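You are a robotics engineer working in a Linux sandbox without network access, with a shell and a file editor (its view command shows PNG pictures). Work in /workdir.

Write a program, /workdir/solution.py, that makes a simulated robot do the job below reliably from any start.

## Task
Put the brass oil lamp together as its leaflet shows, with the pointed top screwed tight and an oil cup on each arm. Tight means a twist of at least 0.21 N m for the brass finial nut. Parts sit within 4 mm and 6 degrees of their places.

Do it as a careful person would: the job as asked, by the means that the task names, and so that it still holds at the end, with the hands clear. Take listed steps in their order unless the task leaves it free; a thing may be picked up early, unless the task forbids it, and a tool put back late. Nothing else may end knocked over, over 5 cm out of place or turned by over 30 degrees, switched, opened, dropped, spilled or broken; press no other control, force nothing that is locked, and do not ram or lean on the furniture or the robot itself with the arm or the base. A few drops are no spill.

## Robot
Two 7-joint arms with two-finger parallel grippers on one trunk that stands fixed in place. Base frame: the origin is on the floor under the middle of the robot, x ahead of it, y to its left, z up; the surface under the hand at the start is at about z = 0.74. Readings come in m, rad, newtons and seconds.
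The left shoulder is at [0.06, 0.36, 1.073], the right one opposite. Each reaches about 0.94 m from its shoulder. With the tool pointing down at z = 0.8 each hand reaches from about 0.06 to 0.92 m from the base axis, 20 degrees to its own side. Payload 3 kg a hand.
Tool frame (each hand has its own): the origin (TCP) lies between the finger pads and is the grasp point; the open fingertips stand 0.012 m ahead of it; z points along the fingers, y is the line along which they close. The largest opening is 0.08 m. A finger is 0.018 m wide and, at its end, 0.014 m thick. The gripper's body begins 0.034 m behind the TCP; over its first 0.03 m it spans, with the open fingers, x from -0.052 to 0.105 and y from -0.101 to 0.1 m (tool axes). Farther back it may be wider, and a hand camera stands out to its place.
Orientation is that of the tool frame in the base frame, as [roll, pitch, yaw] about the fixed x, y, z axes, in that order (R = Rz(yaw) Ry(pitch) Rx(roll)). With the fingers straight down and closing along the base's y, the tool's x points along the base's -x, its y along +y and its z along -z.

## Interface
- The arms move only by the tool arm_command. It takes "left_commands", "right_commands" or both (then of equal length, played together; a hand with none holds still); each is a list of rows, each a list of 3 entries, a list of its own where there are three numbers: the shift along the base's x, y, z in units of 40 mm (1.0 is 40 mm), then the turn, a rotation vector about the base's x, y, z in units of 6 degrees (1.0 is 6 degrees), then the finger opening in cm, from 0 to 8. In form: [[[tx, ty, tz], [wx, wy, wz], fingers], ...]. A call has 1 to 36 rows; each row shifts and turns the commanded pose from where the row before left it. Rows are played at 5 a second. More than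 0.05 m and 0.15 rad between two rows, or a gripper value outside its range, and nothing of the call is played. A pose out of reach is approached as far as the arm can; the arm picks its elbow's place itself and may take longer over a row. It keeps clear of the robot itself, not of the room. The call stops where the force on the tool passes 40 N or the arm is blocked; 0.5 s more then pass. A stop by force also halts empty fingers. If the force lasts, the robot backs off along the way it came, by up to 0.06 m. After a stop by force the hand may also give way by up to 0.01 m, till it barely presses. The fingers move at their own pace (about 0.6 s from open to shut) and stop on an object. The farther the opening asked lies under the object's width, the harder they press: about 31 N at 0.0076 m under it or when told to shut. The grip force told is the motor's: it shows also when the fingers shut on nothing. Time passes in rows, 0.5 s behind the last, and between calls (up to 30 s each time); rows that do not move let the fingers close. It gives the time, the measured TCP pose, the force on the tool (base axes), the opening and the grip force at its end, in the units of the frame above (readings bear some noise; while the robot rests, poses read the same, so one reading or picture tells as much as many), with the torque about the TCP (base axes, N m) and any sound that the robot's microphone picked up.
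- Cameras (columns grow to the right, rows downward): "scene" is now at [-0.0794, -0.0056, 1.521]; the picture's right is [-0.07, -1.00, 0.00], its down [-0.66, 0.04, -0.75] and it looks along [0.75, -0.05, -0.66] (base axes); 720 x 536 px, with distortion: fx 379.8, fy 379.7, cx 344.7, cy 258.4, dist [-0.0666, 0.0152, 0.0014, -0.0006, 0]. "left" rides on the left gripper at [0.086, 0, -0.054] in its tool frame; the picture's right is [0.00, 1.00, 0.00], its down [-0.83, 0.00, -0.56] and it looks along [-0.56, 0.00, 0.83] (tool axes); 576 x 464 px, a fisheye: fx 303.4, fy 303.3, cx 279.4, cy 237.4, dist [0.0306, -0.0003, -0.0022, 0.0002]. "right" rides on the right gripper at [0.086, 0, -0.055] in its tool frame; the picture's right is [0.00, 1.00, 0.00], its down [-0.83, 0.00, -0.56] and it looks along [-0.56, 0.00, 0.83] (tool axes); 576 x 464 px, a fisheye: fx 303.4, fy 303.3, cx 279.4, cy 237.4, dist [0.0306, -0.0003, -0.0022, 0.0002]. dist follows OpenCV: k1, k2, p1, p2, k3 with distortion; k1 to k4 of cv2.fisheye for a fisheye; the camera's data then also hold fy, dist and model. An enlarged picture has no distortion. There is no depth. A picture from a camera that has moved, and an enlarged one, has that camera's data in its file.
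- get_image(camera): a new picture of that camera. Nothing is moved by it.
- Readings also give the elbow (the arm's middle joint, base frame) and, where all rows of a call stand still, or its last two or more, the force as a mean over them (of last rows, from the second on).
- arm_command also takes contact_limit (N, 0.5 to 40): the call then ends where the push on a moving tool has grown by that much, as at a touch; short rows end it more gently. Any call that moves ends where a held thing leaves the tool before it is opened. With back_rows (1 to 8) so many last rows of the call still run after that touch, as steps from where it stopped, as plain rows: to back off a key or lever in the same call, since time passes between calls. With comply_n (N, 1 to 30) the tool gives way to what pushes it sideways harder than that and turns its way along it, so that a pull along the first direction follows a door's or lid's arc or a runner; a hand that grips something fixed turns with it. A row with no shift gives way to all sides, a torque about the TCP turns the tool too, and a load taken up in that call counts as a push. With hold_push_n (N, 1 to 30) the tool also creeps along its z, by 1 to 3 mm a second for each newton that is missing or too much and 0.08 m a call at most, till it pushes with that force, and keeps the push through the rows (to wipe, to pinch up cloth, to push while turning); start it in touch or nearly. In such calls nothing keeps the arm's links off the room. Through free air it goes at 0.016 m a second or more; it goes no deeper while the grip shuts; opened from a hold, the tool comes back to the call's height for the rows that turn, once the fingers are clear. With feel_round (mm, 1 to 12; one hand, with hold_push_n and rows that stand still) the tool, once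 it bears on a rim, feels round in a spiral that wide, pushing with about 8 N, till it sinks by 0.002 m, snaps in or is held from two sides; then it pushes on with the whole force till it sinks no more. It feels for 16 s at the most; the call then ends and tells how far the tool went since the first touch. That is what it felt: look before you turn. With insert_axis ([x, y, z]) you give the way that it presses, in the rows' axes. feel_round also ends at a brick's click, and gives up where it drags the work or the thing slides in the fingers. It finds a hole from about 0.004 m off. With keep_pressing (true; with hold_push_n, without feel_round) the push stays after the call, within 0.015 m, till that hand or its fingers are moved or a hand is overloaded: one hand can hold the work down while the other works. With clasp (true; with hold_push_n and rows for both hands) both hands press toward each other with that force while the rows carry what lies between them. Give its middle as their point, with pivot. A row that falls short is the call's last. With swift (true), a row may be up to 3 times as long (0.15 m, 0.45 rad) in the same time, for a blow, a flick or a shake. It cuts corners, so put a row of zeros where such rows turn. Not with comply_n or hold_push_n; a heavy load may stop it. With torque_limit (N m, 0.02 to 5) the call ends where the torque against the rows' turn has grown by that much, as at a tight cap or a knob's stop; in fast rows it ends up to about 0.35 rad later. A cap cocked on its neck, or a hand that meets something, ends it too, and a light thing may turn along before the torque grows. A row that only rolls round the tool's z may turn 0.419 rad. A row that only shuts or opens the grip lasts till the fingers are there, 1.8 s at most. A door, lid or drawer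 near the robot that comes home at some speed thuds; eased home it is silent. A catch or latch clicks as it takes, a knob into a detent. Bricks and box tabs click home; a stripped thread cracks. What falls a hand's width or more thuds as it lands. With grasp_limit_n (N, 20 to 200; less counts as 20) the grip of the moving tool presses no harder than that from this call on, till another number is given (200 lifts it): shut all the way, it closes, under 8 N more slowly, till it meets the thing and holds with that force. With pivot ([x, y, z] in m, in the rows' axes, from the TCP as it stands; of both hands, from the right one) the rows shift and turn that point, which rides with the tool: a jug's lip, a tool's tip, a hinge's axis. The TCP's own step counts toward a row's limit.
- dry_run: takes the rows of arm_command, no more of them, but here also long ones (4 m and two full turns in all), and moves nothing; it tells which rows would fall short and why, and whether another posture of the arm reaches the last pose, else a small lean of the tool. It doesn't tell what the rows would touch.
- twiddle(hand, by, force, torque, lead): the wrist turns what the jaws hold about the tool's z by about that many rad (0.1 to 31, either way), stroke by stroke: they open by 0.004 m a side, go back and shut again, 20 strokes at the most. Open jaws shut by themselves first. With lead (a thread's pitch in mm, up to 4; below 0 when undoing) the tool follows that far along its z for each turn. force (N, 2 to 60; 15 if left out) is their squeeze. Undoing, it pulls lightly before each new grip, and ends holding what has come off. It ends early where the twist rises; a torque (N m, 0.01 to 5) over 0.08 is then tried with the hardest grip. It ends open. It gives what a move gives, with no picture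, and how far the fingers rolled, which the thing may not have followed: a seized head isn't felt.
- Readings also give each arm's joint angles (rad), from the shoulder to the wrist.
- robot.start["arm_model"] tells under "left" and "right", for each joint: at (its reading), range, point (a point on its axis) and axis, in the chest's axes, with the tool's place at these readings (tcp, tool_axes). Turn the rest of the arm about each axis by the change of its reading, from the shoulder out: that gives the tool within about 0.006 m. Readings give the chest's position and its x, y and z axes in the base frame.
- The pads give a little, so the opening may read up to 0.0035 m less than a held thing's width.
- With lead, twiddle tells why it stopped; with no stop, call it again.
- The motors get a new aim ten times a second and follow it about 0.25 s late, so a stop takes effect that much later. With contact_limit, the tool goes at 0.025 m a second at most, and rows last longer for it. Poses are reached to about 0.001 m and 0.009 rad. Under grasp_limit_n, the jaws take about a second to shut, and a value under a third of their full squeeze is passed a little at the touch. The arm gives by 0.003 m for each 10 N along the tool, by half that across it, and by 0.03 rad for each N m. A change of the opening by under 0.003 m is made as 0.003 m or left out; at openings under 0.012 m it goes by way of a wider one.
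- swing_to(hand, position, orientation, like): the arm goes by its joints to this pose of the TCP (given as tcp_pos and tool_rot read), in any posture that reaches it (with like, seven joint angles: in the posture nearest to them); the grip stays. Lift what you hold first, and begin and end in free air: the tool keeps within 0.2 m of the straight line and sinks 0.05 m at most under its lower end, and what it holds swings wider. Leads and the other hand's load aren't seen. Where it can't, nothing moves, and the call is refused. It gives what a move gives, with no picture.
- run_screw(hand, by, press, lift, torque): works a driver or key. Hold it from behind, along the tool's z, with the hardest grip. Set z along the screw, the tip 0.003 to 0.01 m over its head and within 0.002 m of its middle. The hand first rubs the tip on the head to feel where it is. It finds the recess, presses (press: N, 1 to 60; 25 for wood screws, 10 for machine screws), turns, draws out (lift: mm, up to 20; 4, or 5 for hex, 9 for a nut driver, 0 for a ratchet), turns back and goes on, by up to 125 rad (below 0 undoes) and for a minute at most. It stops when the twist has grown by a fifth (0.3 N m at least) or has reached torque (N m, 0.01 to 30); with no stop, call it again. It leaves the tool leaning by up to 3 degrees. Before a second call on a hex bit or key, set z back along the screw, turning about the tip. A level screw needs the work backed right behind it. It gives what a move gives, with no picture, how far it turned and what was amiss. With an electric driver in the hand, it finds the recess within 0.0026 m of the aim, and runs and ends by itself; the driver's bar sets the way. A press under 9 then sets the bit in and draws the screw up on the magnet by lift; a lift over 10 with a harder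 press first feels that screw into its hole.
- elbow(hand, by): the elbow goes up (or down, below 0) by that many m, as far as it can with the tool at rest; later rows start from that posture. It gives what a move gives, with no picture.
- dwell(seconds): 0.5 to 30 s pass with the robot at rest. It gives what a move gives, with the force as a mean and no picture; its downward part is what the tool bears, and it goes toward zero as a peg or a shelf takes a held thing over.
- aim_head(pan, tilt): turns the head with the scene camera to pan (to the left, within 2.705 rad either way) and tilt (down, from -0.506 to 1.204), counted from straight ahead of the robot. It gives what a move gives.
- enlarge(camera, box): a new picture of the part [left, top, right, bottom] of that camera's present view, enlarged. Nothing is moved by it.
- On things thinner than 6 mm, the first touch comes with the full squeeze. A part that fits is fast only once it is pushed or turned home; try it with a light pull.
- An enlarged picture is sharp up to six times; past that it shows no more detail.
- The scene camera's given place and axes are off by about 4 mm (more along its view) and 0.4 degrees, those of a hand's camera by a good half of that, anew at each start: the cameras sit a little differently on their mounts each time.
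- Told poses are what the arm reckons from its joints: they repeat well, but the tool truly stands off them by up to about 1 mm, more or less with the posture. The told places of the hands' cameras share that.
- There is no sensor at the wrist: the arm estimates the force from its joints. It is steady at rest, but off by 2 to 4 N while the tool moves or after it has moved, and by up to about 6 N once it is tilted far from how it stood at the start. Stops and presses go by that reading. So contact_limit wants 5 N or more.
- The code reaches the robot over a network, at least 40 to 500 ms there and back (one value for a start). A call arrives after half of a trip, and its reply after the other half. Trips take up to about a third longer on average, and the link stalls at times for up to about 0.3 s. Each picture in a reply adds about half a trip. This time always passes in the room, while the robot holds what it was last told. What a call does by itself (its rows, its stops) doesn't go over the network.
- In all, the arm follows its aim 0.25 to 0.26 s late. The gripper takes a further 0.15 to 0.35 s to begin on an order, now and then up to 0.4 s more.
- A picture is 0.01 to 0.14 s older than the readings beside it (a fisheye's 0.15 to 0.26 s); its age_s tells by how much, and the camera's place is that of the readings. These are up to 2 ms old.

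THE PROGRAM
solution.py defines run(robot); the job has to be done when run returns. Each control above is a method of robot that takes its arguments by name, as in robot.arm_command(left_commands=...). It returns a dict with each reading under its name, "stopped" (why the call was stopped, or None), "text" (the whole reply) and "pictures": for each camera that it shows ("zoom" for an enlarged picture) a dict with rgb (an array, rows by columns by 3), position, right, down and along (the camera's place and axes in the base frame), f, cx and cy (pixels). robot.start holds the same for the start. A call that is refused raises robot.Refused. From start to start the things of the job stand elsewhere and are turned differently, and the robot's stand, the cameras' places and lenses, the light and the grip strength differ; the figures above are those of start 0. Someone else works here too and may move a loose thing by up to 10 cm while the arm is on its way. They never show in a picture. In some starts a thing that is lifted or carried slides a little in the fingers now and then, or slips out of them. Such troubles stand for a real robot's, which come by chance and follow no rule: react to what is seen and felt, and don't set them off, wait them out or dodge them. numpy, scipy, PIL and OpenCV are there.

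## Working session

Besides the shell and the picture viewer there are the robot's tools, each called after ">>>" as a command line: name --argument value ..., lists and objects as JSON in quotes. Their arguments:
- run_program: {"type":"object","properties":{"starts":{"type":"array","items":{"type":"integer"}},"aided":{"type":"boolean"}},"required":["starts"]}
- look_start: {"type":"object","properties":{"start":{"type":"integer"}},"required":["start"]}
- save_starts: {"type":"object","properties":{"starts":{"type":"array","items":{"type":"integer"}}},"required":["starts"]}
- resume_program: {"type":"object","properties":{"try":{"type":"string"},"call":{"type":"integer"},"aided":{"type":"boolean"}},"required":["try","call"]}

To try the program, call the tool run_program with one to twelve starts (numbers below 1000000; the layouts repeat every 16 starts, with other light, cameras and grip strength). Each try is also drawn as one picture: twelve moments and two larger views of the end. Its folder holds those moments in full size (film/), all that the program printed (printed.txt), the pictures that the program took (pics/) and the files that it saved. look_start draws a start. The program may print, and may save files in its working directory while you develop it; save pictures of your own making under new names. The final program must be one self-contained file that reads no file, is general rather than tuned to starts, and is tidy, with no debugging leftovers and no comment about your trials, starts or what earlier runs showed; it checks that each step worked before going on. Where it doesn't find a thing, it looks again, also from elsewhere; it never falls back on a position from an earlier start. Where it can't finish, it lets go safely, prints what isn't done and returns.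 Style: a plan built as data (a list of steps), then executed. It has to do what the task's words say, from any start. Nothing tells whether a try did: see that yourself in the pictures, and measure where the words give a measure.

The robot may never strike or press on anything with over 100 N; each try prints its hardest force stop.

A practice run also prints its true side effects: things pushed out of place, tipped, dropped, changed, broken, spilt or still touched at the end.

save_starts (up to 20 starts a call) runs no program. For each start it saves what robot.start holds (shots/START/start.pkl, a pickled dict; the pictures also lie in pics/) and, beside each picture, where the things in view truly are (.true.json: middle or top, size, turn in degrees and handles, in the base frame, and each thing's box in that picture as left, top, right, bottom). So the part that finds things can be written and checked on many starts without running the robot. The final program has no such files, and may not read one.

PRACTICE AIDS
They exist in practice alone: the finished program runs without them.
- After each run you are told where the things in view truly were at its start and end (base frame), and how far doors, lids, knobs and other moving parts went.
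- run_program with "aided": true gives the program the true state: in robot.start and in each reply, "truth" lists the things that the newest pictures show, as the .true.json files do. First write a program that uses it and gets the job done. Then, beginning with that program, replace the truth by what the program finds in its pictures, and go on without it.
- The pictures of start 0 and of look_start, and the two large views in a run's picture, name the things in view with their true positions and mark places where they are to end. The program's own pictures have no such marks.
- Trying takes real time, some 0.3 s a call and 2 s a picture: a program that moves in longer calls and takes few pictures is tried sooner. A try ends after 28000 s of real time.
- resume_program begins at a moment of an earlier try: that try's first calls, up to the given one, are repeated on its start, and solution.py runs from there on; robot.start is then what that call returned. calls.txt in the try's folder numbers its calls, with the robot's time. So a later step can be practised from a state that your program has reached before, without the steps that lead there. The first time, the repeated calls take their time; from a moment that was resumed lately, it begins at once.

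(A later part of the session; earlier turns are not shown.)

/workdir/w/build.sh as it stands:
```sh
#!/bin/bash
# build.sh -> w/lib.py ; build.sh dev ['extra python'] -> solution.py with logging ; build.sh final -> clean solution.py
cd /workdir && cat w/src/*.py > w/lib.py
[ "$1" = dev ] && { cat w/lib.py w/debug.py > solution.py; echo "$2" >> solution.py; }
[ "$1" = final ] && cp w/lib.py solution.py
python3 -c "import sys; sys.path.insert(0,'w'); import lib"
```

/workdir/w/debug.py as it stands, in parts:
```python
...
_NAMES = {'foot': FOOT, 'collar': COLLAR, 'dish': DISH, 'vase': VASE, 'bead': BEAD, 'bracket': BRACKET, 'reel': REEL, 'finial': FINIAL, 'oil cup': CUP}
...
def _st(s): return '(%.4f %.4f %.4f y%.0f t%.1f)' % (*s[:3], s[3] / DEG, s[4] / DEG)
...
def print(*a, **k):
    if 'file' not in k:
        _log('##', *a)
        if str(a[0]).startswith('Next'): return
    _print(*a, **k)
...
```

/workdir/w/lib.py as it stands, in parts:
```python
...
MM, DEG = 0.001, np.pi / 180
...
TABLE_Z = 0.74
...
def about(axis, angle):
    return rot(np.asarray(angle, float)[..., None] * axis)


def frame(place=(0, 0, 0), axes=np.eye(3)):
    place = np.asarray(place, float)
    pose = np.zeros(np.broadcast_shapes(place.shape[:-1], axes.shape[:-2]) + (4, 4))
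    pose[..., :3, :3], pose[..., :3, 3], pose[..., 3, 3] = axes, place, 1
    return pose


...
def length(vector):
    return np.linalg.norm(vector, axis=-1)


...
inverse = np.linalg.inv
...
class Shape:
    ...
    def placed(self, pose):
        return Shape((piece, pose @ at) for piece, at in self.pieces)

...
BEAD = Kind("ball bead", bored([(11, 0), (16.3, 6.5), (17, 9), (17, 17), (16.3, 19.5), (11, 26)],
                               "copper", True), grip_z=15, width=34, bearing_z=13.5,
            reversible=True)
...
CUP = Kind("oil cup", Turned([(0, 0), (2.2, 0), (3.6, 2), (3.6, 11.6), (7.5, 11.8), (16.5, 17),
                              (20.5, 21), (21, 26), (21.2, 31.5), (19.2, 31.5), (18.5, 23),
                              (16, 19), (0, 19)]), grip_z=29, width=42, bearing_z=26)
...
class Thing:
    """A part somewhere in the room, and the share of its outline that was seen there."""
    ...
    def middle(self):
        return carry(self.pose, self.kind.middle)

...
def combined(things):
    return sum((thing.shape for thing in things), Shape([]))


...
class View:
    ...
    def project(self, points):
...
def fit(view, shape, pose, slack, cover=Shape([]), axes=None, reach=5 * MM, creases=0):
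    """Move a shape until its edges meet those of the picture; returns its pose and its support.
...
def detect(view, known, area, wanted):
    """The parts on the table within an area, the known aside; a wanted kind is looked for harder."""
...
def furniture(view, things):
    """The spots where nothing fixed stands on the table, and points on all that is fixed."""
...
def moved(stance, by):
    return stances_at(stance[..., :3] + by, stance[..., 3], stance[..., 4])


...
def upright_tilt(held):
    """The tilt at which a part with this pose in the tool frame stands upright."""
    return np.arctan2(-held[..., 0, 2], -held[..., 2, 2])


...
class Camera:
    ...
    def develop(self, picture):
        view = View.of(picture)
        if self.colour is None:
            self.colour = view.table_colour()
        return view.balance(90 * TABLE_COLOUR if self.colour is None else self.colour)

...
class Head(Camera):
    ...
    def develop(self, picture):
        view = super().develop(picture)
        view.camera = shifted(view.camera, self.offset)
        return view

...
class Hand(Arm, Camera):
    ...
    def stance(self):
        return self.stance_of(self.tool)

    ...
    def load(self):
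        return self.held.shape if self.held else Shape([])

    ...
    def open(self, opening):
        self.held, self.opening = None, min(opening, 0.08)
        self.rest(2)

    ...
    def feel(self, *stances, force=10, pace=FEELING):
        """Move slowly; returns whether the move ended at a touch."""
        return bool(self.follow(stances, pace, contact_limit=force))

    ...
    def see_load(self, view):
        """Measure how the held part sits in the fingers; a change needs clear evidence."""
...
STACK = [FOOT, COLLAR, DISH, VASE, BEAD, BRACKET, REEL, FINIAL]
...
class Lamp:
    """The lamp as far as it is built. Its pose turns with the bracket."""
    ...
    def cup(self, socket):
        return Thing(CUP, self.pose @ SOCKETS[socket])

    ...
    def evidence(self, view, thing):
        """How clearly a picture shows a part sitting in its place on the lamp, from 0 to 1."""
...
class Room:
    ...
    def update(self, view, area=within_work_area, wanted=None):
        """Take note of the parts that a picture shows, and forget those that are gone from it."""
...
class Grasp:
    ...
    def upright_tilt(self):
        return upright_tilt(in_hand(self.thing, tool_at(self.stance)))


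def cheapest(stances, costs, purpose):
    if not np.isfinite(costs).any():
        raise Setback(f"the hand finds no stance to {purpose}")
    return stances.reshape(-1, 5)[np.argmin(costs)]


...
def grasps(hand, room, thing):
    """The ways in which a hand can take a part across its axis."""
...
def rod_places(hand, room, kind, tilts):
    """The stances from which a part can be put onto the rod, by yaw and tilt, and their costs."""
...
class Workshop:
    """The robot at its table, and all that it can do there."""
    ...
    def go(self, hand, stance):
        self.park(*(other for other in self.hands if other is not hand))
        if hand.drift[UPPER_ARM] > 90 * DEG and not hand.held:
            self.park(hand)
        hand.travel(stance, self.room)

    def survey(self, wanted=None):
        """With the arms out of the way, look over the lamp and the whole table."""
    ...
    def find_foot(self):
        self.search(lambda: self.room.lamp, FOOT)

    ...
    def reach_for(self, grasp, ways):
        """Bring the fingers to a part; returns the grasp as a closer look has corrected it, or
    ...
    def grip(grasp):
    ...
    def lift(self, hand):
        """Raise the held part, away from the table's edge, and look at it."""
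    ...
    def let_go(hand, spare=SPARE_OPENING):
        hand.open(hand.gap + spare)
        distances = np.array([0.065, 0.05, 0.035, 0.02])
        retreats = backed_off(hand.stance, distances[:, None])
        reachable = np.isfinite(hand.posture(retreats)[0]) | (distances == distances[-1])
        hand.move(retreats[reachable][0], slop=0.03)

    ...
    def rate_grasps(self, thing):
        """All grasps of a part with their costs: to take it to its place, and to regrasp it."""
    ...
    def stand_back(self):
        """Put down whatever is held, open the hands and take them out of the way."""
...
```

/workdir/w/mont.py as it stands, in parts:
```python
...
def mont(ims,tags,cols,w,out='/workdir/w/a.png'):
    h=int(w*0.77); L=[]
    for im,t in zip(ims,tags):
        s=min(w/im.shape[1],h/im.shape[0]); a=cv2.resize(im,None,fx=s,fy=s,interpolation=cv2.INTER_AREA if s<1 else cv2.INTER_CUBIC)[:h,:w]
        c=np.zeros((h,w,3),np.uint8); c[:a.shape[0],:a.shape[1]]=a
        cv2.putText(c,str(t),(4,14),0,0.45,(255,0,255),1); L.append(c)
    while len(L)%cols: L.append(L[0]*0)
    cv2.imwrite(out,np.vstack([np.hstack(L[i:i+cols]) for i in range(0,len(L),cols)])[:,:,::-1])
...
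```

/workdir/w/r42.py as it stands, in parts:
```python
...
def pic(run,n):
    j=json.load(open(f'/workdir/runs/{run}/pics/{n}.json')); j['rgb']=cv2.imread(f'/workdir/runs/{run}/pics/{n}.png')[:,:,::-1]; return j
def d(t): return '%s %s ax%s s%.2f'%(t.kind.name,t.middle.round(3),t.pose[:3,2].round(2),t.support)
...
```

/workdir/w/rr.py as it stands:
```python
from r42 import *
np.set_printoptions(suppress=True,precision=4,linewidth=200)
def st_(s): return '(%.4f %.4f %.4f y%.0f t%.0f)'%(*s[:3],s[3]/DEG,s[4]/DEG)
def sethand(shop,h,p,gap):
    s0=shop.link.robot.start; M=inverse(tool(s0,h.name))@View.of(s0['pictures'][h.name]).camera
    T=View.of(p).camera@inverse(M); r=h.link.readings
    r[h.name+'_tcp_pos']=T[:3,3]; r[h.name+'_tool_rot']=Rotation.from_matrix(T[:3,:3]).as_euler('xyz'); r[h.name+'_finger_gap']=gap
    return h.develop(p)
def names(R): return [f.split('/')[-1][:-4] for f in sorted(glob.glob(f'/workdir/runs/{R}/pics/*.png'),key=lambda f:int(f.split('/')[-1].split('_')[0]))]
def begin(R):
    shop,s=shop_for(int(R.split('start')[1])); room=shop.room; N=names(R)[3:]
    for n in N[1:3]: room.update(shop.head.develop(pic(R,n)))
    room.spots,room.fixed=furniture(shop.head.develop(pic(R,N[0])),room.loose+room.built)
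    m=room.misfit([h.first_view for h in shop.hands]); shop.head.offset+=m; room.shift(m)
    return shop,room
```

```bash
cd /workdir/w; grep -n "def furniture" -A48 src/30*; python3 - <<'E'
from rr import *
R='055_start9038'
shop,room=begin(R); h=shop.hands[1]
L=room.lamp=Lamp(frame([.724,.085,TABLE_Z])); L.stack=list(STACK); L.finial_rise=0; L.tight=True
F0=room.fixed.copy()
room.loose=[t for t in room.loose if t.kind is CUP]
for n in ('404_zoom','405_zoom'): room.update(shop.head.develop(pic(R,n)))
room.spots,room.fixed=furniture(shop.head.develop(pic(R,'402_scene')),room.loose+room.built)
print([d(t) for t in room.loose], shop.head.offset)
t=min(room.loose,key=lambda t:length(t.middle[:2]-[.567,-.427]))
print([(st_(g.stance),round(g.cost,1)) for g in grasps(h,room,t)][::3])
v=sethand(shop,h,pic(R,'407_right'),.062); print(st_(h.stance))
f=room.update(v,lambda p:length(p-t.middle)<.14,CUP); print([d(x) for x in f])
t=min(f,key=lambda t:length(t.middle[:2]-[.567,-.427]))
print([(st_(g.stance),round(g.cost,1)) for g in grasps(h,room,t)][::3])
for F in (F0,room.fixed):
    G=F[(abs(F[:,0]-.62)<.06)&(F[:,1]<-.1)&(F[:,1]>-.55)]; print(len(G),G.min(0),G.max(0), np.histogram(G[:,1],np.arange(-.5,-.14,.02))[0])
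im=pic(R,'407_right')['rgb'].copy()
for p in v.project(G): cv2.circle(im,tuple(int(x) for x in p),1,(0,255,0),-1)
sv=shop.head.develop(pic(R,'402_scene')); im2=pic(R,'402_scene')['rgb'].copy(); P=sv.project(G); c=P.mean(0).astype(int)
im2=cv2.resize(im2[c[1]-50:c[1]+50,c[0]-80:c[0]+80],None,fx=4,fy=4)
for p in P: cv2.circle(im2,tuple(int(x) for x in (p-c+[80.5,50.5])*4),1,(0,255,0),-1)
mont([im,im2],['',''],2,560)
E
```

```text
391:def furniture(view, things):
392-    """The spots where nothing fixed stands on the table, and points on all that is fixed."""
393-    masks = materials(view)
394-    top = view.table_top(masks)
395-    other = (masks["table"] < 0.5) & ~view.silhouette(combined(things), 8 * MM)
396-    spots = grid(np.arange(0.25, 1.2, 0.0125), np.arange(-0.7, 0.7, 0.0125), [TABLE_Z])
397-    spots = spots[within_work_area(spots)]
398-
399-    def covers(mask, points):
400-        solid = cv2.morphologyEx(np.float32(mask), cv2.MORPH_OPEN, np.ones((5, 5)))
401-        return sample(solid, view.project(points)) > 0.5
402-
403-    foot = wall_foot(view.ground(TABLE_Z)[top])
404-    wall = foot + (grid(np.arange(-1, 1, 0.025), np.arange(TABLE_Z, 1.45, 0.025))
405-                   @ [np.cross(Z, unit(foot)), Z])
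406-
407-    # What is wooden lies flat. What is pale leans toward the wall, askew to either side, and is
408-    # taken to be as tall as the picture allows.
409-    taken = covers(other & top, spots[None])[0]
410-    slopes = Z + np.tan(LEAFLET_LEAN) * spun(unit(foot), np.tile([-22, 22], 8) * DEG)
411-    columns = spots + np.linspace(0, 0.285, 16)[:, None, None] * slopes[:, None]
412-    tall = np.logical_and.accumulate(covers(masks["table"] < 0.5, columns).reshape(8, -1))
413-    tall = tall.reshape(16, -1) & covers(other & top & (masks["warm"] < 0.5), spots[None])
414-    inner = cKDTree(spots[~tall[0]]).query(spots)[0] > 0.02
415-    return (spots[covers(top, spots[None])[0] & ~taken],
416-            np.vstack([spots[taken & ~inner] + Z * RAIL_HEIGHT, columns[tall & ~inner],
417-                       wall[length(wall[:, :2]) < 1.2]]))
418-
['oil cup [ 0.557 -0.283  0.755] ax[0. 0. 1.] s0.78', 'oil cup [ 0.602 -0.097  0.756] ax[0. 0. 1.] s0.73', 'oil cup [ 0.671 -0.088  0.756] ax[0. 0. 1.] s0.73', 'oil cup [ 0.566 -0.43   0.752] ax[0.56 0.5  0.66] s0.64', 'finial [0.867 0.126 0.752] ax[ 0.88  0.4  -0.26] s0.51'] [ 0.0025 -0.0084  0.    ]
[('(0.5713 -0.4248 0.7584 y41 t-42)', np.float64(3.5)), ('(0.5713 -0.4248 0.7584 y41 t-33)', np.float64(2.5)), ('(0.5713 -0.4248 0.7584 y41 t-24)', np.float64(2.5)), ('(0.5713 -0.4248 0.7584 y41 t-15)', np.float64(2.4)), ('(0.5713 -0.4248 0.7584 y41 t-6)', np.float64(2.4)), ('(0.5713 -0.4248 0.7584 y41 t3)', np.float64(2.4)), ('(0.5713 -0.4248 0.7584 y41 t12)', np.float64(2.8)), ('(0.5713 -0.4248 0.7584 y41 t21)', np.float64(3.8)), ('(0.5713 -0.4248 0.7584 y41 t30)', np.float64(4.5))]
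(0.5906 -0.4074 0.8185 y41 t-24)
['oil cup [ 0.566 -0.428  0.752] ax[0.54 0.47 0.7 ] s0.65']
[('(0.5712 -0.4232 0.7585 y41 t-42)', np.float64(3.5)), ('(0.5712 -0.4232 0.7585 y41 t-33)', np.float64(2.2)), ('(0.5712 -0.4232 0.7585 y41 t-24)', np.float64(2.1)), ('(0.5712 -0.4232 0.7585 y41 t-15)', np.float64(2.1)), ('(0.5712 -0.4232 0.7585 y41 t-6)', np.float64(2.0)), ('(0.5712 -0.4232 0.7585 y41 t3)', np.float64(2.1)), ('(0.5712 -0.4232 0.7585 y41 t12)', np.float64(2.4)), ('(0.5712 -0.4232 0.7585 y41 t21)', np.float64(3.5)), ('(0.5712 -0.4232 0.7585 y41 t30)', np.float64(4.2))]
131 [ 0.59   -0.5084  0.754 ] [ 0.6525 -0.1709  0.754 ] [10  5  8 10  6 10  5 10  9  3  6  4 11 10  5 10  5]
127 [ 0.6    -0.5125  0.754 ] [ 0.6625 -0.1625  0.754 ] [ 5  8  3  8 10  5 10  5 10  7  3  9  5 11 10  5  7]
```

View /workdir/w/a.png

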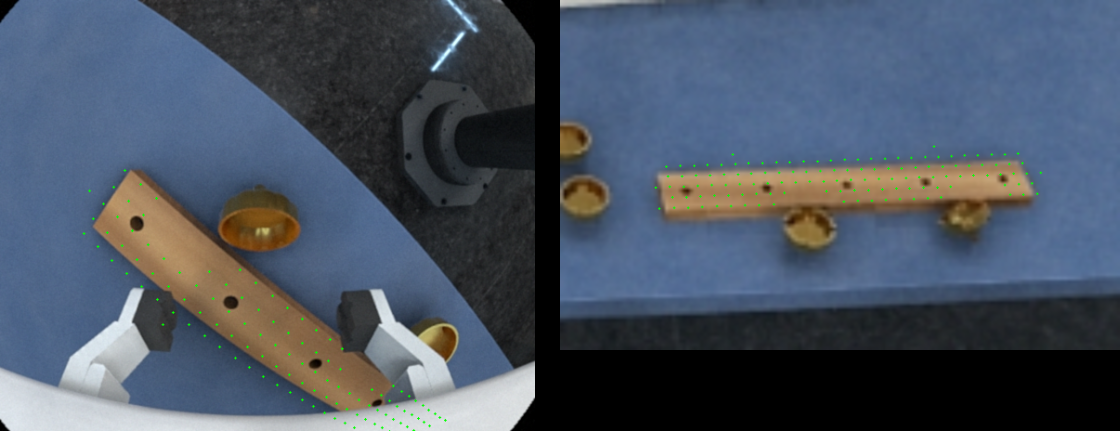

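```bash
cd /workdir/w; python3 - <<'E'
from rr import *
ims=[];T=[]
for R in ('054_start9014','055_start9020','055_start9022','055_start9027','055_start9038'):
    N=names(R); i=[k for k,n in enumerate(N) if 'scene' in n][2]
    C=[l.split() for l in open(f'/workdir/runs/{R}/calls.txt')]; j=[k for k,c in enumerate(C) if c[3]=='aim_head'][1]
    print(R,N[i-3:i+1],' '.join(c[1]+':'+c[3][:3] for c in C[j-14:j]))
    for n in N[i-2:i]: ims.append(pic(R,n)['rgb'][120:420,110:450]); T.append(R[-4:]+' '+n)
o=list(range(0,10,2))+list(range(1,10,2))
mont([ims[k] for k in o],[T[k] for k in o],5,320)
E
```

```text
054_start9014 ['108_left', '117_left', '120_left', '133_scene'] 238.0:arm 238.5:get 242.8:arm 244.3:elb 244.9:get 248.7:arm 252.3:arm 254.3:arm 257.0:arm 258.8:arm 260.3:elb 265.6:arm 267.4:elb 269.1:swi
055_start9020 ['110_right', '117_left', '122_left', '129_scene'] 238.3:arm 239.4:elb 245.1:swi 250.9:arm 251.0:get 253.2:arm 256.5:arm 258.1:arm 260.5:arm 260.6:get 262.5:arm 264.1:arm 265.2:elb 269.8:arm
055_start9022 ['092_left', '104_left', '108_left', '120_scene'] 183.3:arm 185.7:arm 185.8:get 189.5:arm 190.9:elb 191.0:get 195.5:arm 198.7:arm 200.2:arm 202.5:arm 204.1:arm 209.4:arm 210.7:elb 211.9:swi
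055_start9027 ['112_left', '114_left', '120_left', '129_scene'] 204.9:get 209.0:arm 209.1:get 211.6:arm 214.8:arm 217.2:arm 219.7:arm 219.9:get 222.0:arm 223.7:arm 224.7:elb 229.8:arm 231.3:elb 232.6:swi
055_start9038 ['166_left', '170_left', '176_left', '185_scene'] 265.6:arm 266.9:elb 267.1:get 275.0:arm 278.2:arm 279.9:arm 282.3:arm 282.5:get 283.8:elb 285.5:arm 286.9:arm 292.2:arm 293.7:elb 295.0:swi
```

View /workdir/w/a.png

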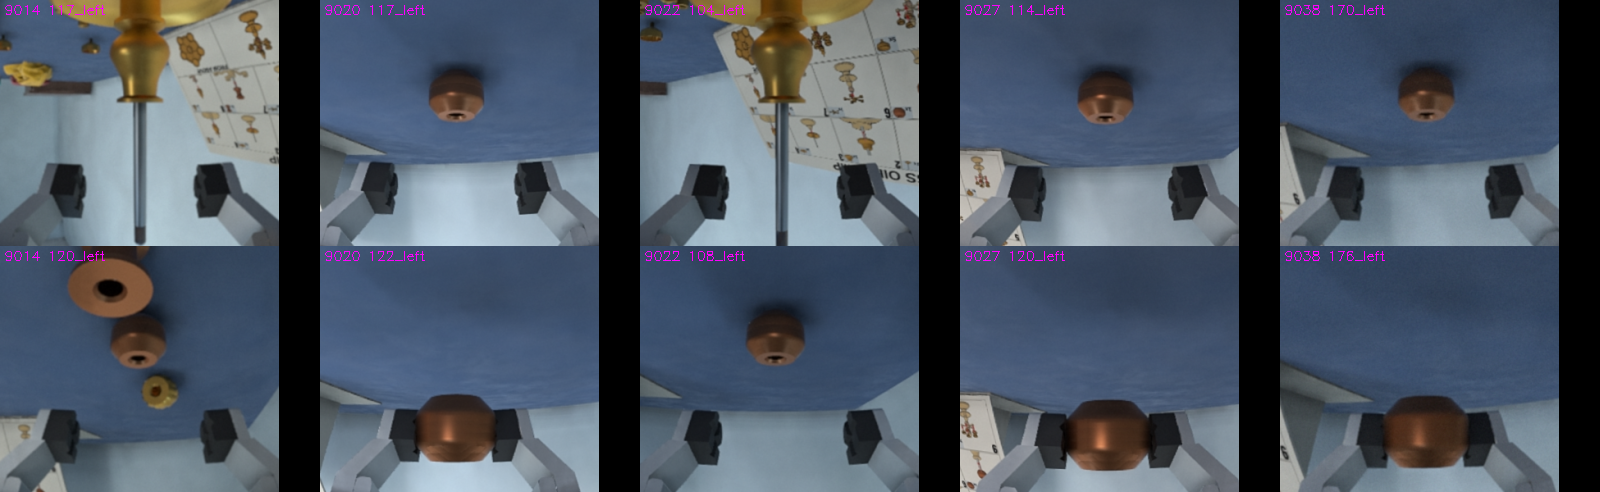

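```bash
cd /workdir/w; python3 - <<'E'
from rr import *
for R in ('054_start9014','055_start9020','055_start9022','055_start9027','055_start9038'):
    shop,room=begin(R); N=names(R); i=[k for k,n in enumerate(N) if 'scene' in n][2]
    b=[d(t) for t in room.loose if t.kind is BEAD]; h=shop.hands[0]; sethand(shop,h,pic(R,N[i-1]),.034); s=st_(h.stance)
    f=detect(shop.head.develop(pic(R,N[i+2])),[],within_work_area,BEAD)
    print(R[-4:],b,s,'->',[d(t) for t in f if t.kind is BEAD])
E
cat > btest.py <<'E'

def _true(link, kind):
    T = [t for t in link.readings.get('truth', []) if any(k in t['name'] and v is kind for k, v in _NAMES.items())]
    return T and np.round([*T[0]['centre'], T[0]['tilt']], 3)
def run(robot):
    shop = Workshop(robot); shop.find_foot(); room = shop.room; ok = 0
    for c in range(14):
        try:
            thing = [t for t in room.loose if t.kind is BEAD][0]
            g = shop.reach_for(min(shop.rate_grasps(thing)[0], key=lambda o: o[0])[1], grasps)
            if not g: continue
            h = g.hand; shop.grip(g); shop.lift(h)
            above = cheapest(*rod_places(h, room, BEAD, upright_tilt(h.held.pose)[None]), 'x')
            shop.go(h, moved(above, Z * .02)); shop.go(h, moved(g.stance, Z * .04)); h.feel(g.stance, force=6); shop.let_go(h); ok += 1
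        except (Setback, IndexError, ValueError) as e:
            print('cycle', c, e, _st(g.stance), _st(h.stance), _true(h.link, BEAD))
            with suppress(Setback): shop.stand_back(); shop.survey()
            if not isinstance(e, Setback): break
    print('carried', ok)
    shop.stand_back()
E
./build.sh dev "$(cat btest.py)"
```

```text
9014 ['ball bead [0.754 0.238 0.753] ax[0. 0. 1.] s0.75'] (0.7294 0.2471 0.8147 y-15 t24) -> ['ball bead [0.719 0.166 0.757] ax[-0.09 -0.8   0.59] s0.72']
9020 ['ball bead [0.867 0.273 0.753] ax[0. 0. 1.] s0.73'] (0.8470 0.2854 0.8035 y-15 t32) -> ['ball bead [0.973 0.24  0.753] ax[0. 0. 1.] s0.72']
9022 ['ball bead [0.849 0.159 0.753] ax[0. 0. 1.] s0.87'] (0.8141 0.1599 0.8105 y-0 t32) -> ['ball bead [0.861 0.14  0.753] ax[0. 0. 1.] s0.87']
9027 ['ball bead [0.788 0.254 0.753] ax[0. 0. 1.] s0.83'] (0.8057 0.2381 0.8028 y-15 t32) -> ['ball bead [0.818 0.154 0.753] ax[0. 0. 1.] s0.86']
9038 ['ball bead [0.841 0.153 0.753] ax[0. 0. 1.] s0.77'] (0.8565 0.1324 0.8025 y-15 t32) -> ['ball bead [0.841 0.085 0.753] ax[0. 0. 1.] s0.78']
```

>>> run_program --starts '[9020,9036,9011]' --aided true

```text
start 9020: the program ran to its end; ended at 68 s after 30 calls; force stops 0; side effects: none; picture: runs/057_start9020/film.png
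truly, at the start (base frame, m): brass lamp foot middle [0.735, -0.005, 0.859], turned 179.0 degrees; brass bell collar middle [0.591, 0.066, 0.753], turned -140.0 degrees; brass drip dish middle [0.819, 0.167, 0.753], turned 89.0 degrees; brass vase stem middle [0.623, 0.162, 0.765], turned -149.0 degrees; copper ball bead middle [0.868, 0.274, 0.753], turned 55.0 degrees; five-armed brass bracket middle [0.757, -0.261, 0.752], turned -34.0 degrees; copper reel stem middle [0.729, 0.211, 0.756], turned 88.0 degrees; brass oil cup middle [0.712, 0.108, 0.755], turned 96.0 degrees; brass oil cup middle [0.542, -0.264, 0.755], turned 167.0 degrees; brass oil cup middle [0.553, -0.2, 0.755], turned -175.0 degrees; brass oil cup middle [0.616, -0.24, 0.758], turned 180.0 degrees; brass oil cup middle [0.846, -0.067, 0.755], turned -8.0 degrees; brass finial nut middle [0.551, 0.226, 0.752], turned -169.0 degrees; drilled cup rail middle [0.617, -0.168, 0.747], turned -90.0 degrees; oil lamp leaflet middle [1.005, -0.124, 0.873], turned -89.0 degrees
truly, at the end (base frame, m): brass lamp foot middle [0.735, -0.005, 0.859], turned 179.0 degrees; brass bell collar middle [0.591, 0.066, 0.753], turned -140.0 degrees; brass drip dish middle [0.819, 0.167, 0.753], turned 89.0 degrees; brass vase stem middle [0.623, 0.162, 0.765], turned -149.0 degrees; copper ball bead middle [0.867, 0.274, 0.753], turned 55.0 degrees; five-armed brass bracket middle [0.757, -0.261, 0.752], turned -34.0 degrees; copper reel stem middle [0.729, 0.211, 0.756], turned 88.0 degrees; brass oil cup middle [0.712, 0.108, 0.755], turned 96.0 degrees; brass oil cup middle [0.542, -0.264, 0.755], turned 167.0 degrees; brass oil cup middle [0.553, -0.2, 0.755], turned -175.0 degrees; brass oil cup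 middle [0.616, -0.24, 0.758], turned 180.0 degrees; brass oil cup middle [0.846, -0.067, 0.755], turned -8.0 degrees; brass finial nut middle [0.551, 0.226, 0.752], turned -169.0 degrees
cycle 1 list index out of range (0.8679 0.2733 0.7550 y330 t32.0) (0.8383 0.2902 0.8107 y-30 t31.9) [0.867 0.274 0.753 0.   ]
carried 1

start 9036: the program ran to its end; ended at 70 s after 31 calls; force stops 0; side effects: none; picture: runs/057_start9036/film.png
truly, at the start (base frame, m): brass lamp foot middle [0.735, -0.005, 0.859], turned 179.0 degrees; brass bell collar middle [0.591, 0.066, 0.753], turned -140.0 degrees; brass drip dish middle [0.819, 0.167, 0.753], turned 89.0 degrees; brass vase stem middle [0.623, 0.162, 0.765], turned -149.0 degrees; copper ball bead middle [0.868, 0.274, 0.753], turned 55.0 degrees; five-armed brass bracket middle [0.757, -0.261, 0.752], turned -34.0 degrees; copper reel stem middle [0.729, 0.211, 0.756], turned 88.0 degrees; brass oil cup middle [0.712, 0.108, 0.755], turned 96.0 degrees; brass oil cup middle [0.542, -0.264, 0.755], turned 167.0 degrees; brass oil cup middle [0.553, -0.2, 0.755], turned -175.0 degrees; brass oil cup middle [0.616, -0.24, 0.758], turned 180.0 degrees; brass oil cup middle [0.846, -0.067, 0.755], turned -8.0 degrees; brass finial nut middle [0.551, 0.226, 0.752], turned -169.0 degrees; drilled cup rail middle [0.617, -0.168, 0.747], turned -90.0 degrees
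truly, at the end (base frame, m): brass lamp foot middle [0.735, -0.005, 0.859], turned 179.0 degrees; brass bell collar middle [0.591, 0.066, 0.753], turned -140.0 degrees; brass drip dish middle [0.819, 0.167, 0.753], turned 89.0 degrees; brass vase stem middle [0.623, 0.162, 0.765], turned -149.0 degrees; copper ball bead middle [0.868, 0.274, 0.753], turned 55.0 degrees; five-armed brass bracket middle [0.757, -0.261, 0.752], turned -34.0 degrees; copper reel stem middle [0.729, 0.211, 0.756], turned 88.0 degrees; brass oil cup middle [0.712, 0.108, 0.755], turned 96.0 degrees; brass oil cup middle [0.542, -0.264, 0.755], turned 167.0 degrees; brass oil cup middle [0.553, -0.2, 0.755], turned -175.0 degrees; brass oil cup middle [0.616, -0.24, 0.758], turned 180.0 degrees; brass oil cup middle [0.846, -0.067, 0.755], turned -8.0 degrees; brass finial nut middle [0.551, 0.226, 0.752], turned -169.0 degrees
cycle 1 list index out of range (0.8666 0.2743 0.7550 y330 t32.0) (0.8371 0.2919 0.8101 y-30 t31.7) [0.868 0.274 0.753 0.   ]
carried 1

start 9011: the program ran to its end; ended at 72 s after 28 calls; force stops 0; side effects: none; picture: runs/057_start9011/film.png
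truly, at the start (base frame, m): brass lamp foot middle [0.794, -0.063, 0.859], turned -174.0 degrees; brass bell collar middle [0.551, -0.005, 0.753], turned 16.0 degrees; brass drip dish middle [0.782, 0.113, 0.753], turned 60.0 degrees; brass vase stem middle [0.653, 0.258, 0.765], turned -46.0 degrees; copper ball bead middle [0.786, 0.249, 0.753], turned -13.0 degrees; five-armed brass bracket middle [0.845, -0.272, 0.752], turned 101.0 degrees; copper reel stem middle [0.622, 0.116, 0.756], turned 163.0 degrees; brass oil cup middle [0.556, -0.111, 0.755], turned -98.0 degrees; brass oil cup middle [0.668, -0.462, 0.755], turned 86.0 degrees; brass oil cup middle [0.631, 0.013, 0.755], turned 28.0 degrees; brass oil cup middle [0.553, -0.386, 0.755], turned -87.0 degrees; brass oil cup middle [0.548, -0.18, 0.755], turned 60.0 degrees; brass finial nut middle [0.654, 0.185, 0.752], turned 176.0 degrees; drilled cup rail middle [0.62, -0.231, 0.747], turned -90.0 degrees; oil lamp leaflet middle [1.069, -0.184, 0.873], turned -91.0 degrees
truly, at the end (base frame, m): brass lamp foot middle [0.794, -0.063, 0.859], turned -174.0 degrees; brass bell collar middle [0.551, -0.005, 0.753], turned 16.0 degrees; brass drip dish middle [0.782, 0.113, 0.753], turned 60.0 degrees; brass vase stem middle [0.653, 0.258, 0.765], turned -46.0 degrees; copper ball bead middle [0.786, 0.25, 0.753], turned -6.0 degrees; five-armed brass bracket middle [0.845, -0.272, 0.752], turned 101.0 degrees; copper reel stem middle [0.622, 0.116, 0.756], turned 163.0 degrees; brass oil cup middle [0.556, -0.111, 0.755], turned -98.0 degrees; brass oil cup middle [0.668, -0.462, 0.755], turned 86.0 degrees; brass oil cup middle [0.631, 0.013, 0.755], turned 28.0 degrees; brass oil cup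 middle [0.553, -0.386, 0.755], turned -87.0 degrees; brass oil cup middle [0.548, -0.18, 0.755], turned 60.0 degrees; brass finial nut middle [0.654, 0.185, 0.752], turned 176.0 degrees
cycle 1 list index out of range (0.7871 0.2489 0.7550 y330 t32.0) (0.7576 0.2656 0.8112 y-30 t31.8) [0.786 0.25  0.753 0.   ]
carried 1
```

```bash
cd /workdir/w; sed -i 's/shop.let_go(h); ok += 1/shop.let_go(h); ok += 1; shop.look_about(h, g.stance[:3], BEAD)/; s/range(14)/range(20)/' btest.py; ./build.sh dev "$(cat btest.py)"
```

```text
(no output)
```

>>> run_program --starts '[9020,9036,9011]' --aided true

```text
start 9020: the program ran to its end; ended at 669 s after 275 calls; force stops 0; side effects: none; picture: runs/058_start9020/film.png
truly, at the start (base frame, m): brass lamp foot middle [0.735, -0.005, 0.859], turned 179.0 degrees; brass bell collar middle [0.591, 0.066, 0.753], turned -140.0 degrees; brass drip dish middle [0.819, 0.167, 0.753], turned 89.0 degrees; brass vase stem middle [0.623, 0.162, 0.765], turned -149.0 degrees; copper ball bead middle [0.868, 0.274, 0.753], turned 55.0 degrees; five-armed brass bracket middle [0.757, -0.261, 0.752], turned -34.0 degrees; copper reel stem middle [0.729, 0.211, 0.756], turned 88.0 degrees; brass oil cup middle [0.712, 0.108, 0.755], turned 96.0 degrees; brass oil cup middle [0.542, -0.264, 0.755], turned 167.0 degrees; brass oil cup middle [0.553, -0.2, 0.755], turned -175.0 degrees; brass oil cup middle [0.616, -0.24, 0.758], turned 180.0 degrees; brass oil cup middle [0.846, -0.067, 0.755], turned -8.0 degrees; brass finial nut middle [0.551, 0.226, 0.752], turned -169.0 degrees; drilled cup rail middle [0.617, -0.168, 0.747], turned -90.0 degrees; oil lamp leaflet middle [1.005, -0.124, 0.873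], turned -89.0 degrees
truly, at the end (base frame, m): brass lamp foot middle [0.735, -0.005, 0.859], turned 179.0 degrees; brass bell collar middle [0.591, 0.066, 0.753], turned -140.0 degrees; brass drip dish middle [0.819, 0.167, 0.753], turned 89.0 degrees; brass vase stem middle [0.623, 0.162, 0.765], turned -149.0 degrees; copper ball bead middle [0.871, 0.265, 0.753], turned 38.0 degrees; five-armed brass bracket middle [0.757, -0.261, 0.752], turned -34.0 degrees; copper reel stem middle [0.729, 0.211, 0.756], turned 88.0 degrees; brass oil cup middle [0.712, 0.108, 0.755], turned 96.0 degrees; brass oil cup middle [0.542, -0.264, 0.755], turned 167.0 degrees; brass oil cup middle [0.553, -0.2, 0.755], turned -175.0 degrees; brass oil cup middle [0.616, -0.24, 0.758], turned 180.0 degrees; brass oil cup middle [0.846, -0.067, 0.755], turned -8.0 degrees; brass finial nut middle [0.551, 0.226, 0.752], turned -169.0 degrees
carried 20

start 9036: the program ran to its end; ended at 675 s after 276 calls; force stops 0; side effects: none; picture: runs/058_start9036/film.png
truly, at the start (base frame, m): brass lamp foot middle [0.735, -0.005, 0.859], turned 179.0 degrees; brass bell collar middle [0.591, 0.066, 0.753], turned -140.0 degrees; brass drip dish middle [0.819, 0.167, 0.753], turned 89.0 degrees; brass vase stem middle [0.623, 0.162, 0.765], turned -149.0 degrees; copper ball bead middle [0.868, 0.274, 0.753], turned 55.0 degrees; five-armed brass bracket middle [0.757, -0.261, 0.752], turned -34.0 degrees; copper reel stem middle [0.729, 0.211, 0.756], turned 88.0 degrees; brass oil cup middle [0.712, 0.108, 0.755], turned 96.0 degrees; brass oil cup middle [0.542, -0.264, 0.755], turned 167.0 degrees; brass oil cup middle [0.553, -0.2, 0.755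], turned -175.0 degrees; brass oil cup middle [0.616, -0.24, 0.758], turned 180.0 degrees; brass oil cup middle [0.846, -0.067, 0.755], turned -8.0 degrees; brass finial nut middle [0.551, 0.226, 0.752], turned -169.0 degrees; drilled cup rail middle [0.617, -0.168, 0.747], turned -90.0 degrees
truly, at the end (base frame, m): brass lamp foot middle [0.735, -0.005, 0.859], turned 179.0 degrees; brass bell collar middle [0.591, 0.066, 0.753], turned -140.0 degrees; brass drip dish middle [0.819, 0.167, 0.753], turned 89.0 degrees; brass vase stem middle [0.623, 0.162, 0.765], turned -149.0 degrees; copper ball bead middle [0.872, 0.275, 0.753], turned 55.0 degrees; five-armed brass bracket middle [0.757, -0.261, 0.752], turned -34.0 degrees; copper reel stem middle [0.729, 0.211, 0.756], turned 88.0 degrees; brass oil cup middle [0.712, 0.108, 0.755], turned 96.0 degrees; brass oil cup middle [0.542, -0.264, 0.755], turned 167.0 degrees; brass oil cup middle [0.553, -0.2, 0.755], turned -175.0 degrees; brass oil cup middle [0.616, -0.24, 0.758], turned 180.0 degrees; brass oil cup middle [0.846, -0.067, 0.755], turned -8.0 degrees; brass finial nut middle [0.551, 0.226, 0.752], turned -169.0 degrees
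carried 20

start 9011: the program ran to its end; ended at 707 s after 274 calls; force stops 0; side effects: none; picture: runs/058_start9011/film.png
truly, at the start (base frame, m): brass lamp foot middle [0.794, -0.063, 0.859], turned -174.0 degrees; brass bell collar middle [0.551, -0.005, 0.753], turned 16.0 degrees; brass drip dish middle [0.782, 0.113, 0.753], turned 60.0 degrees; brass vase stem middle [0.653, 0.258, 0.765], turned -46.0 degrees; copper ball bead middle [0.786, 0.249, 0.753], turned -13.0 degrees; five-armed brass bracket middle [0.845, -0.272, 0.752], turned 101.0 degrees; copper reel stem middle [0.622, 0.116, 0.756], turned 163.0 degrees; brass oil cup middle [0.556, -0.111, 0.755], turned -98.0 degrees; brass oil cup middle [0.668, -0.462, 0.755], turned 86.0 degrees; brass oil cup middle [0.631, 0.013, 0.755], turned 28.0 degrees; brass oil cup middle [0.553, -0.386, 0.755], turned -87.0 degrees; brass oil cup middle [0.548, -0.18, 0.755], turned 60.0 degrees; brass finial nut middle [0.654, 0.185, 0.752], turned 176.0 degrees; drilled cup rail middle [0.62, -0.231, 0.747], turned -90.0 degrees; oil lamp leaflet middle [1.069, -0.184, 0.873], turned -91.0 degrees
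truly, at the end (base frame, m): brass lamp foot middle [0.794, -0.063, 0.859], turned -174.0 degrees; brass bell collar middle [0.551, -0.005, 0.753], turned 16.0 degrees; brass drip dish middle [0.782, 0.102, 0.753], turned 62.0 degrees; brass vase stem middle [0.653, 0.258, 0.765], turned -46.0 degrees; copper ball bead middle [0.791, 0.132, 0.759], turned 8.0 degrees; five-armed brass bracket middle [0.845, -0.272, 0.752], turned 101.0 degrees; copper reel stem middle [0.622, 0.116, 0.756], turned 163.0 degrees; brass oil cup middle [0.556, -0.111, 0.755], turned -98.0 degrees; brass oil cup middle [0.668, -0.462, 0.755], turned 86.0 degrees; brass oil cup middle [0.631, 0.013, 0.755], turned 28.0 degrees; brass oil cup middle [0.553, -0.386, 0.755], turned -87.0 degrees; brass oil cup middle [0.548, -0.18, 0.755], turned 60.0 degrees; brass finial nut middle [0.654, 0.185, 0.752], turned 176.0 degrees
cycle 19 the ball bead slipped out of the fingers (0.7895 0.2465 0.7550 y330 t32.0) (0.7899 0.1651 0.9713 y-34 t32.0) [  0.792   0.13    0.76  105.   ]
carried 19
```

```bash
cd /workdir/w; python3 - <<'E'
from rr import *
R='055_start9021'; N=names(R); i=[k for k,n in enumerate(N) if 'scene' in n][2]
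L=[(R,n) for n in N[i-9:i]+N[i+6:i+7]]
R='055_start9038'; N=names(R); i=[k for k,n in enumerate(N) if 'scene' in n][3]
L+=[(R,n) for n in [N[i-2],N[i-1],N[i+3],N[i+4],N[i+5]]]
mont([pic(R,n)['rgb'] for R,n in L],[R[-4:]+' '+n for R,n in L],5,330)
E
```

```text
(no output)
```

View /workdir/w/a.png

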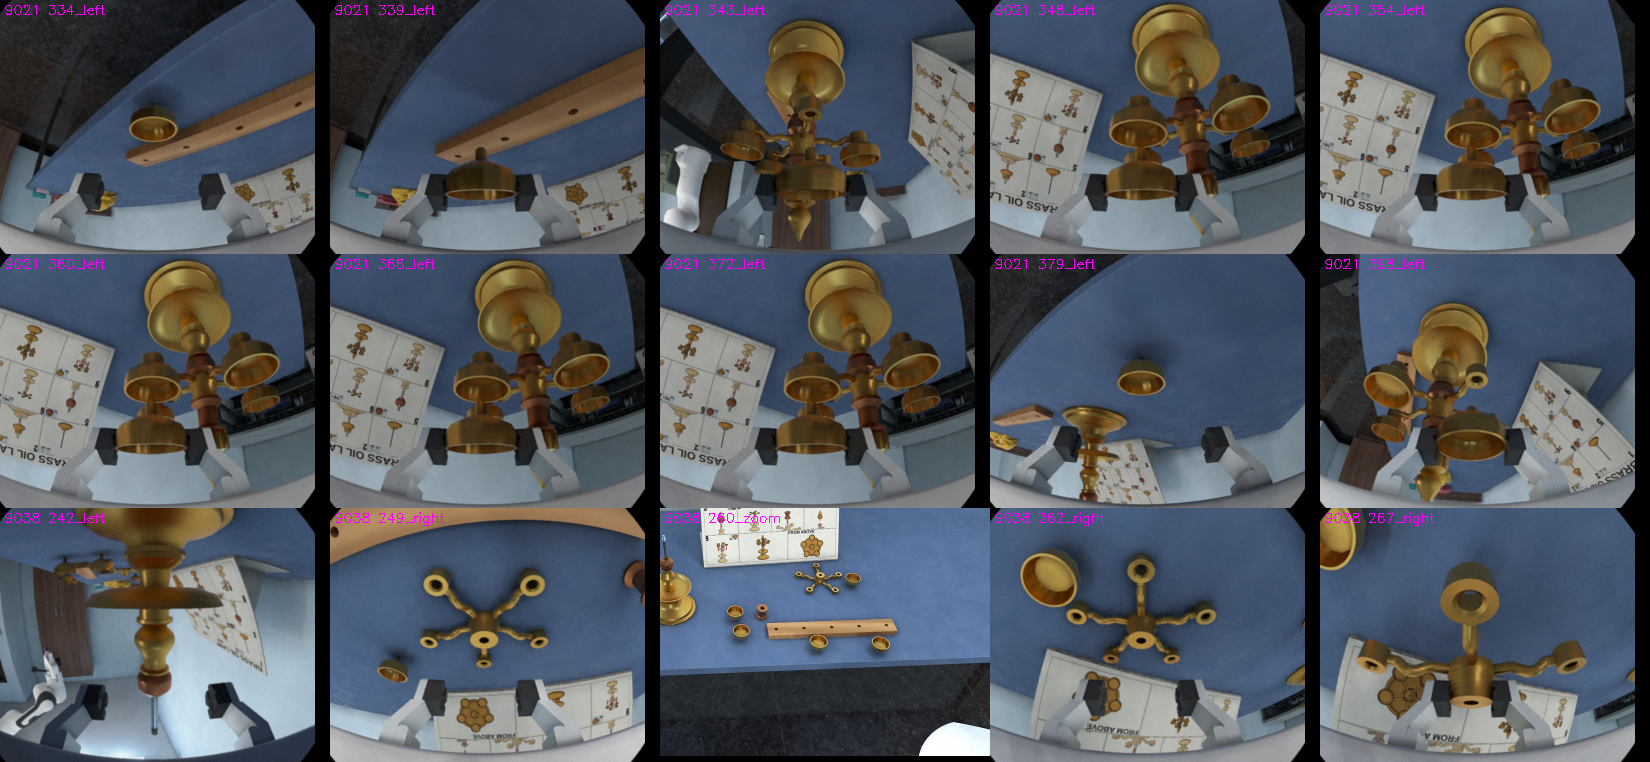

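```bash
cd /workdir/w; python3 - <<'E'
from rr import *
R='055_start9021'; shop,room=begin(R); h=shop.hands[0]
C=np.array([[.668,.004],[.66,-.069],[.726,-.099],[.739,.018],[.775,-.045]]); P=np.array([.713,-.038,TABLE_Z])
y0=np.arctan2(*(C[0]-P[:2])[::-1])
L=room.lamp=Lamp(frame(P,about(Z,y0))); L.stack=list(STACK); L.finial_rise=0; L.tight=True
for n in ('343_left','348_left','398_left'):
  v=sethand(shop,h,pic(R,n),.041); print(n,st_(h.stance))
  t=h.stance[4] if n<'39' else 16*DEG
  h.held=Thing(CUP,inverse(h.tool)@frame(h.stance[:3]-Z*CUP.grip_z)); h.see_load(v)
  for cover in (0,1):
    if cover: v.cover=v.cover+h.load.placed(h.tool)
    out=[]
    for free in range(5):
        L.cups=set(range(5))-{free}; shape=combined(L.things).placed(inverse(L.pose))
        p,s=fit(v,shape,L.pose,(5,5,0,0,0,8)); out.append('%.3f'%s)
    L.cups=set(range(5))
    print('  cover',cover,out,'evid',['%.2f'%L.evidence(v,L.cup(k)) for k in range(5)])
E
grep -h "sight True" ../runs/03*/log.txt ../runs/04*/log.txt 2>/dev/null | sed 's/.*sup //; s/ .*//' | sort | uniq -c | awk '{printf "%s:%s ",$2,$1}'
```

```text
343_left (0.7420 0.0248 0.9816 y-105 t24)
  cover 0 ['0.359', '0.361', '0.379', '0.364', '0.379'] evid ['0.79', '0.30', '0.12', '0.84', '0.16']
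  cover 1 ['0.429', '0.417', '0.427', '0.435', '0.444'] evid ['0.79', '0.60', '0.00', '0.84', '0.16']
348_left (0.7193 -0.1019 0.9823 y45 t25)
  cover 0 ['0.439', '0.431', '0.417', '0.446', '0.448'] evid ['0.83', '0.80', '0.83', '0.42', '0.05']
  cover 1 ['0.468', '0.455', '0.441', '0.452', '0.473'] evid ['0.83', '0.80', '0.83', '0.93', '0.05']
398_left (0.7342 0.0208 0.9833 y-75 t8)
  cover 0 ['0.374', '0.410', '0.414', '0.426', '0.418'] evid ['0.69', '0.73', '0.17', '0.09', '0.10']
  cover 1 ['0.473', '0.512', '0.502', '0.502', '0.508'] evid ['0.69', '0.73', '0.00', '0.00', '0.14']
0.38:2 0.39:3 0.41:1 0.42:2 0.43:2 0.44:3 0.45:2 0.46:28 0.47:6 0.48:7 0.49:6 0.50:6 0.51:6 0.52:4 0.53:10 0.54:13 0.55:11 0.56:11 0.57:6 0.58:16 0.59:13 0.60:15 0.61:7 0.62:9 0.63:10 0.64:8 0.65:12 0.66:12 0.67:83 0.68:14 0.69:13 0.70:14 0.71:19 0.72:15 0.73:14 0.74:9 0.75:9 0.76:7 0.77:8 0.78:6 0.79:8 0.80:6 0.81:1 0.82:1 0.83:3 0.84:2 0.85:2 0.86:3 0.87:2 0.89:4 0.90:4 0.91:3 
```

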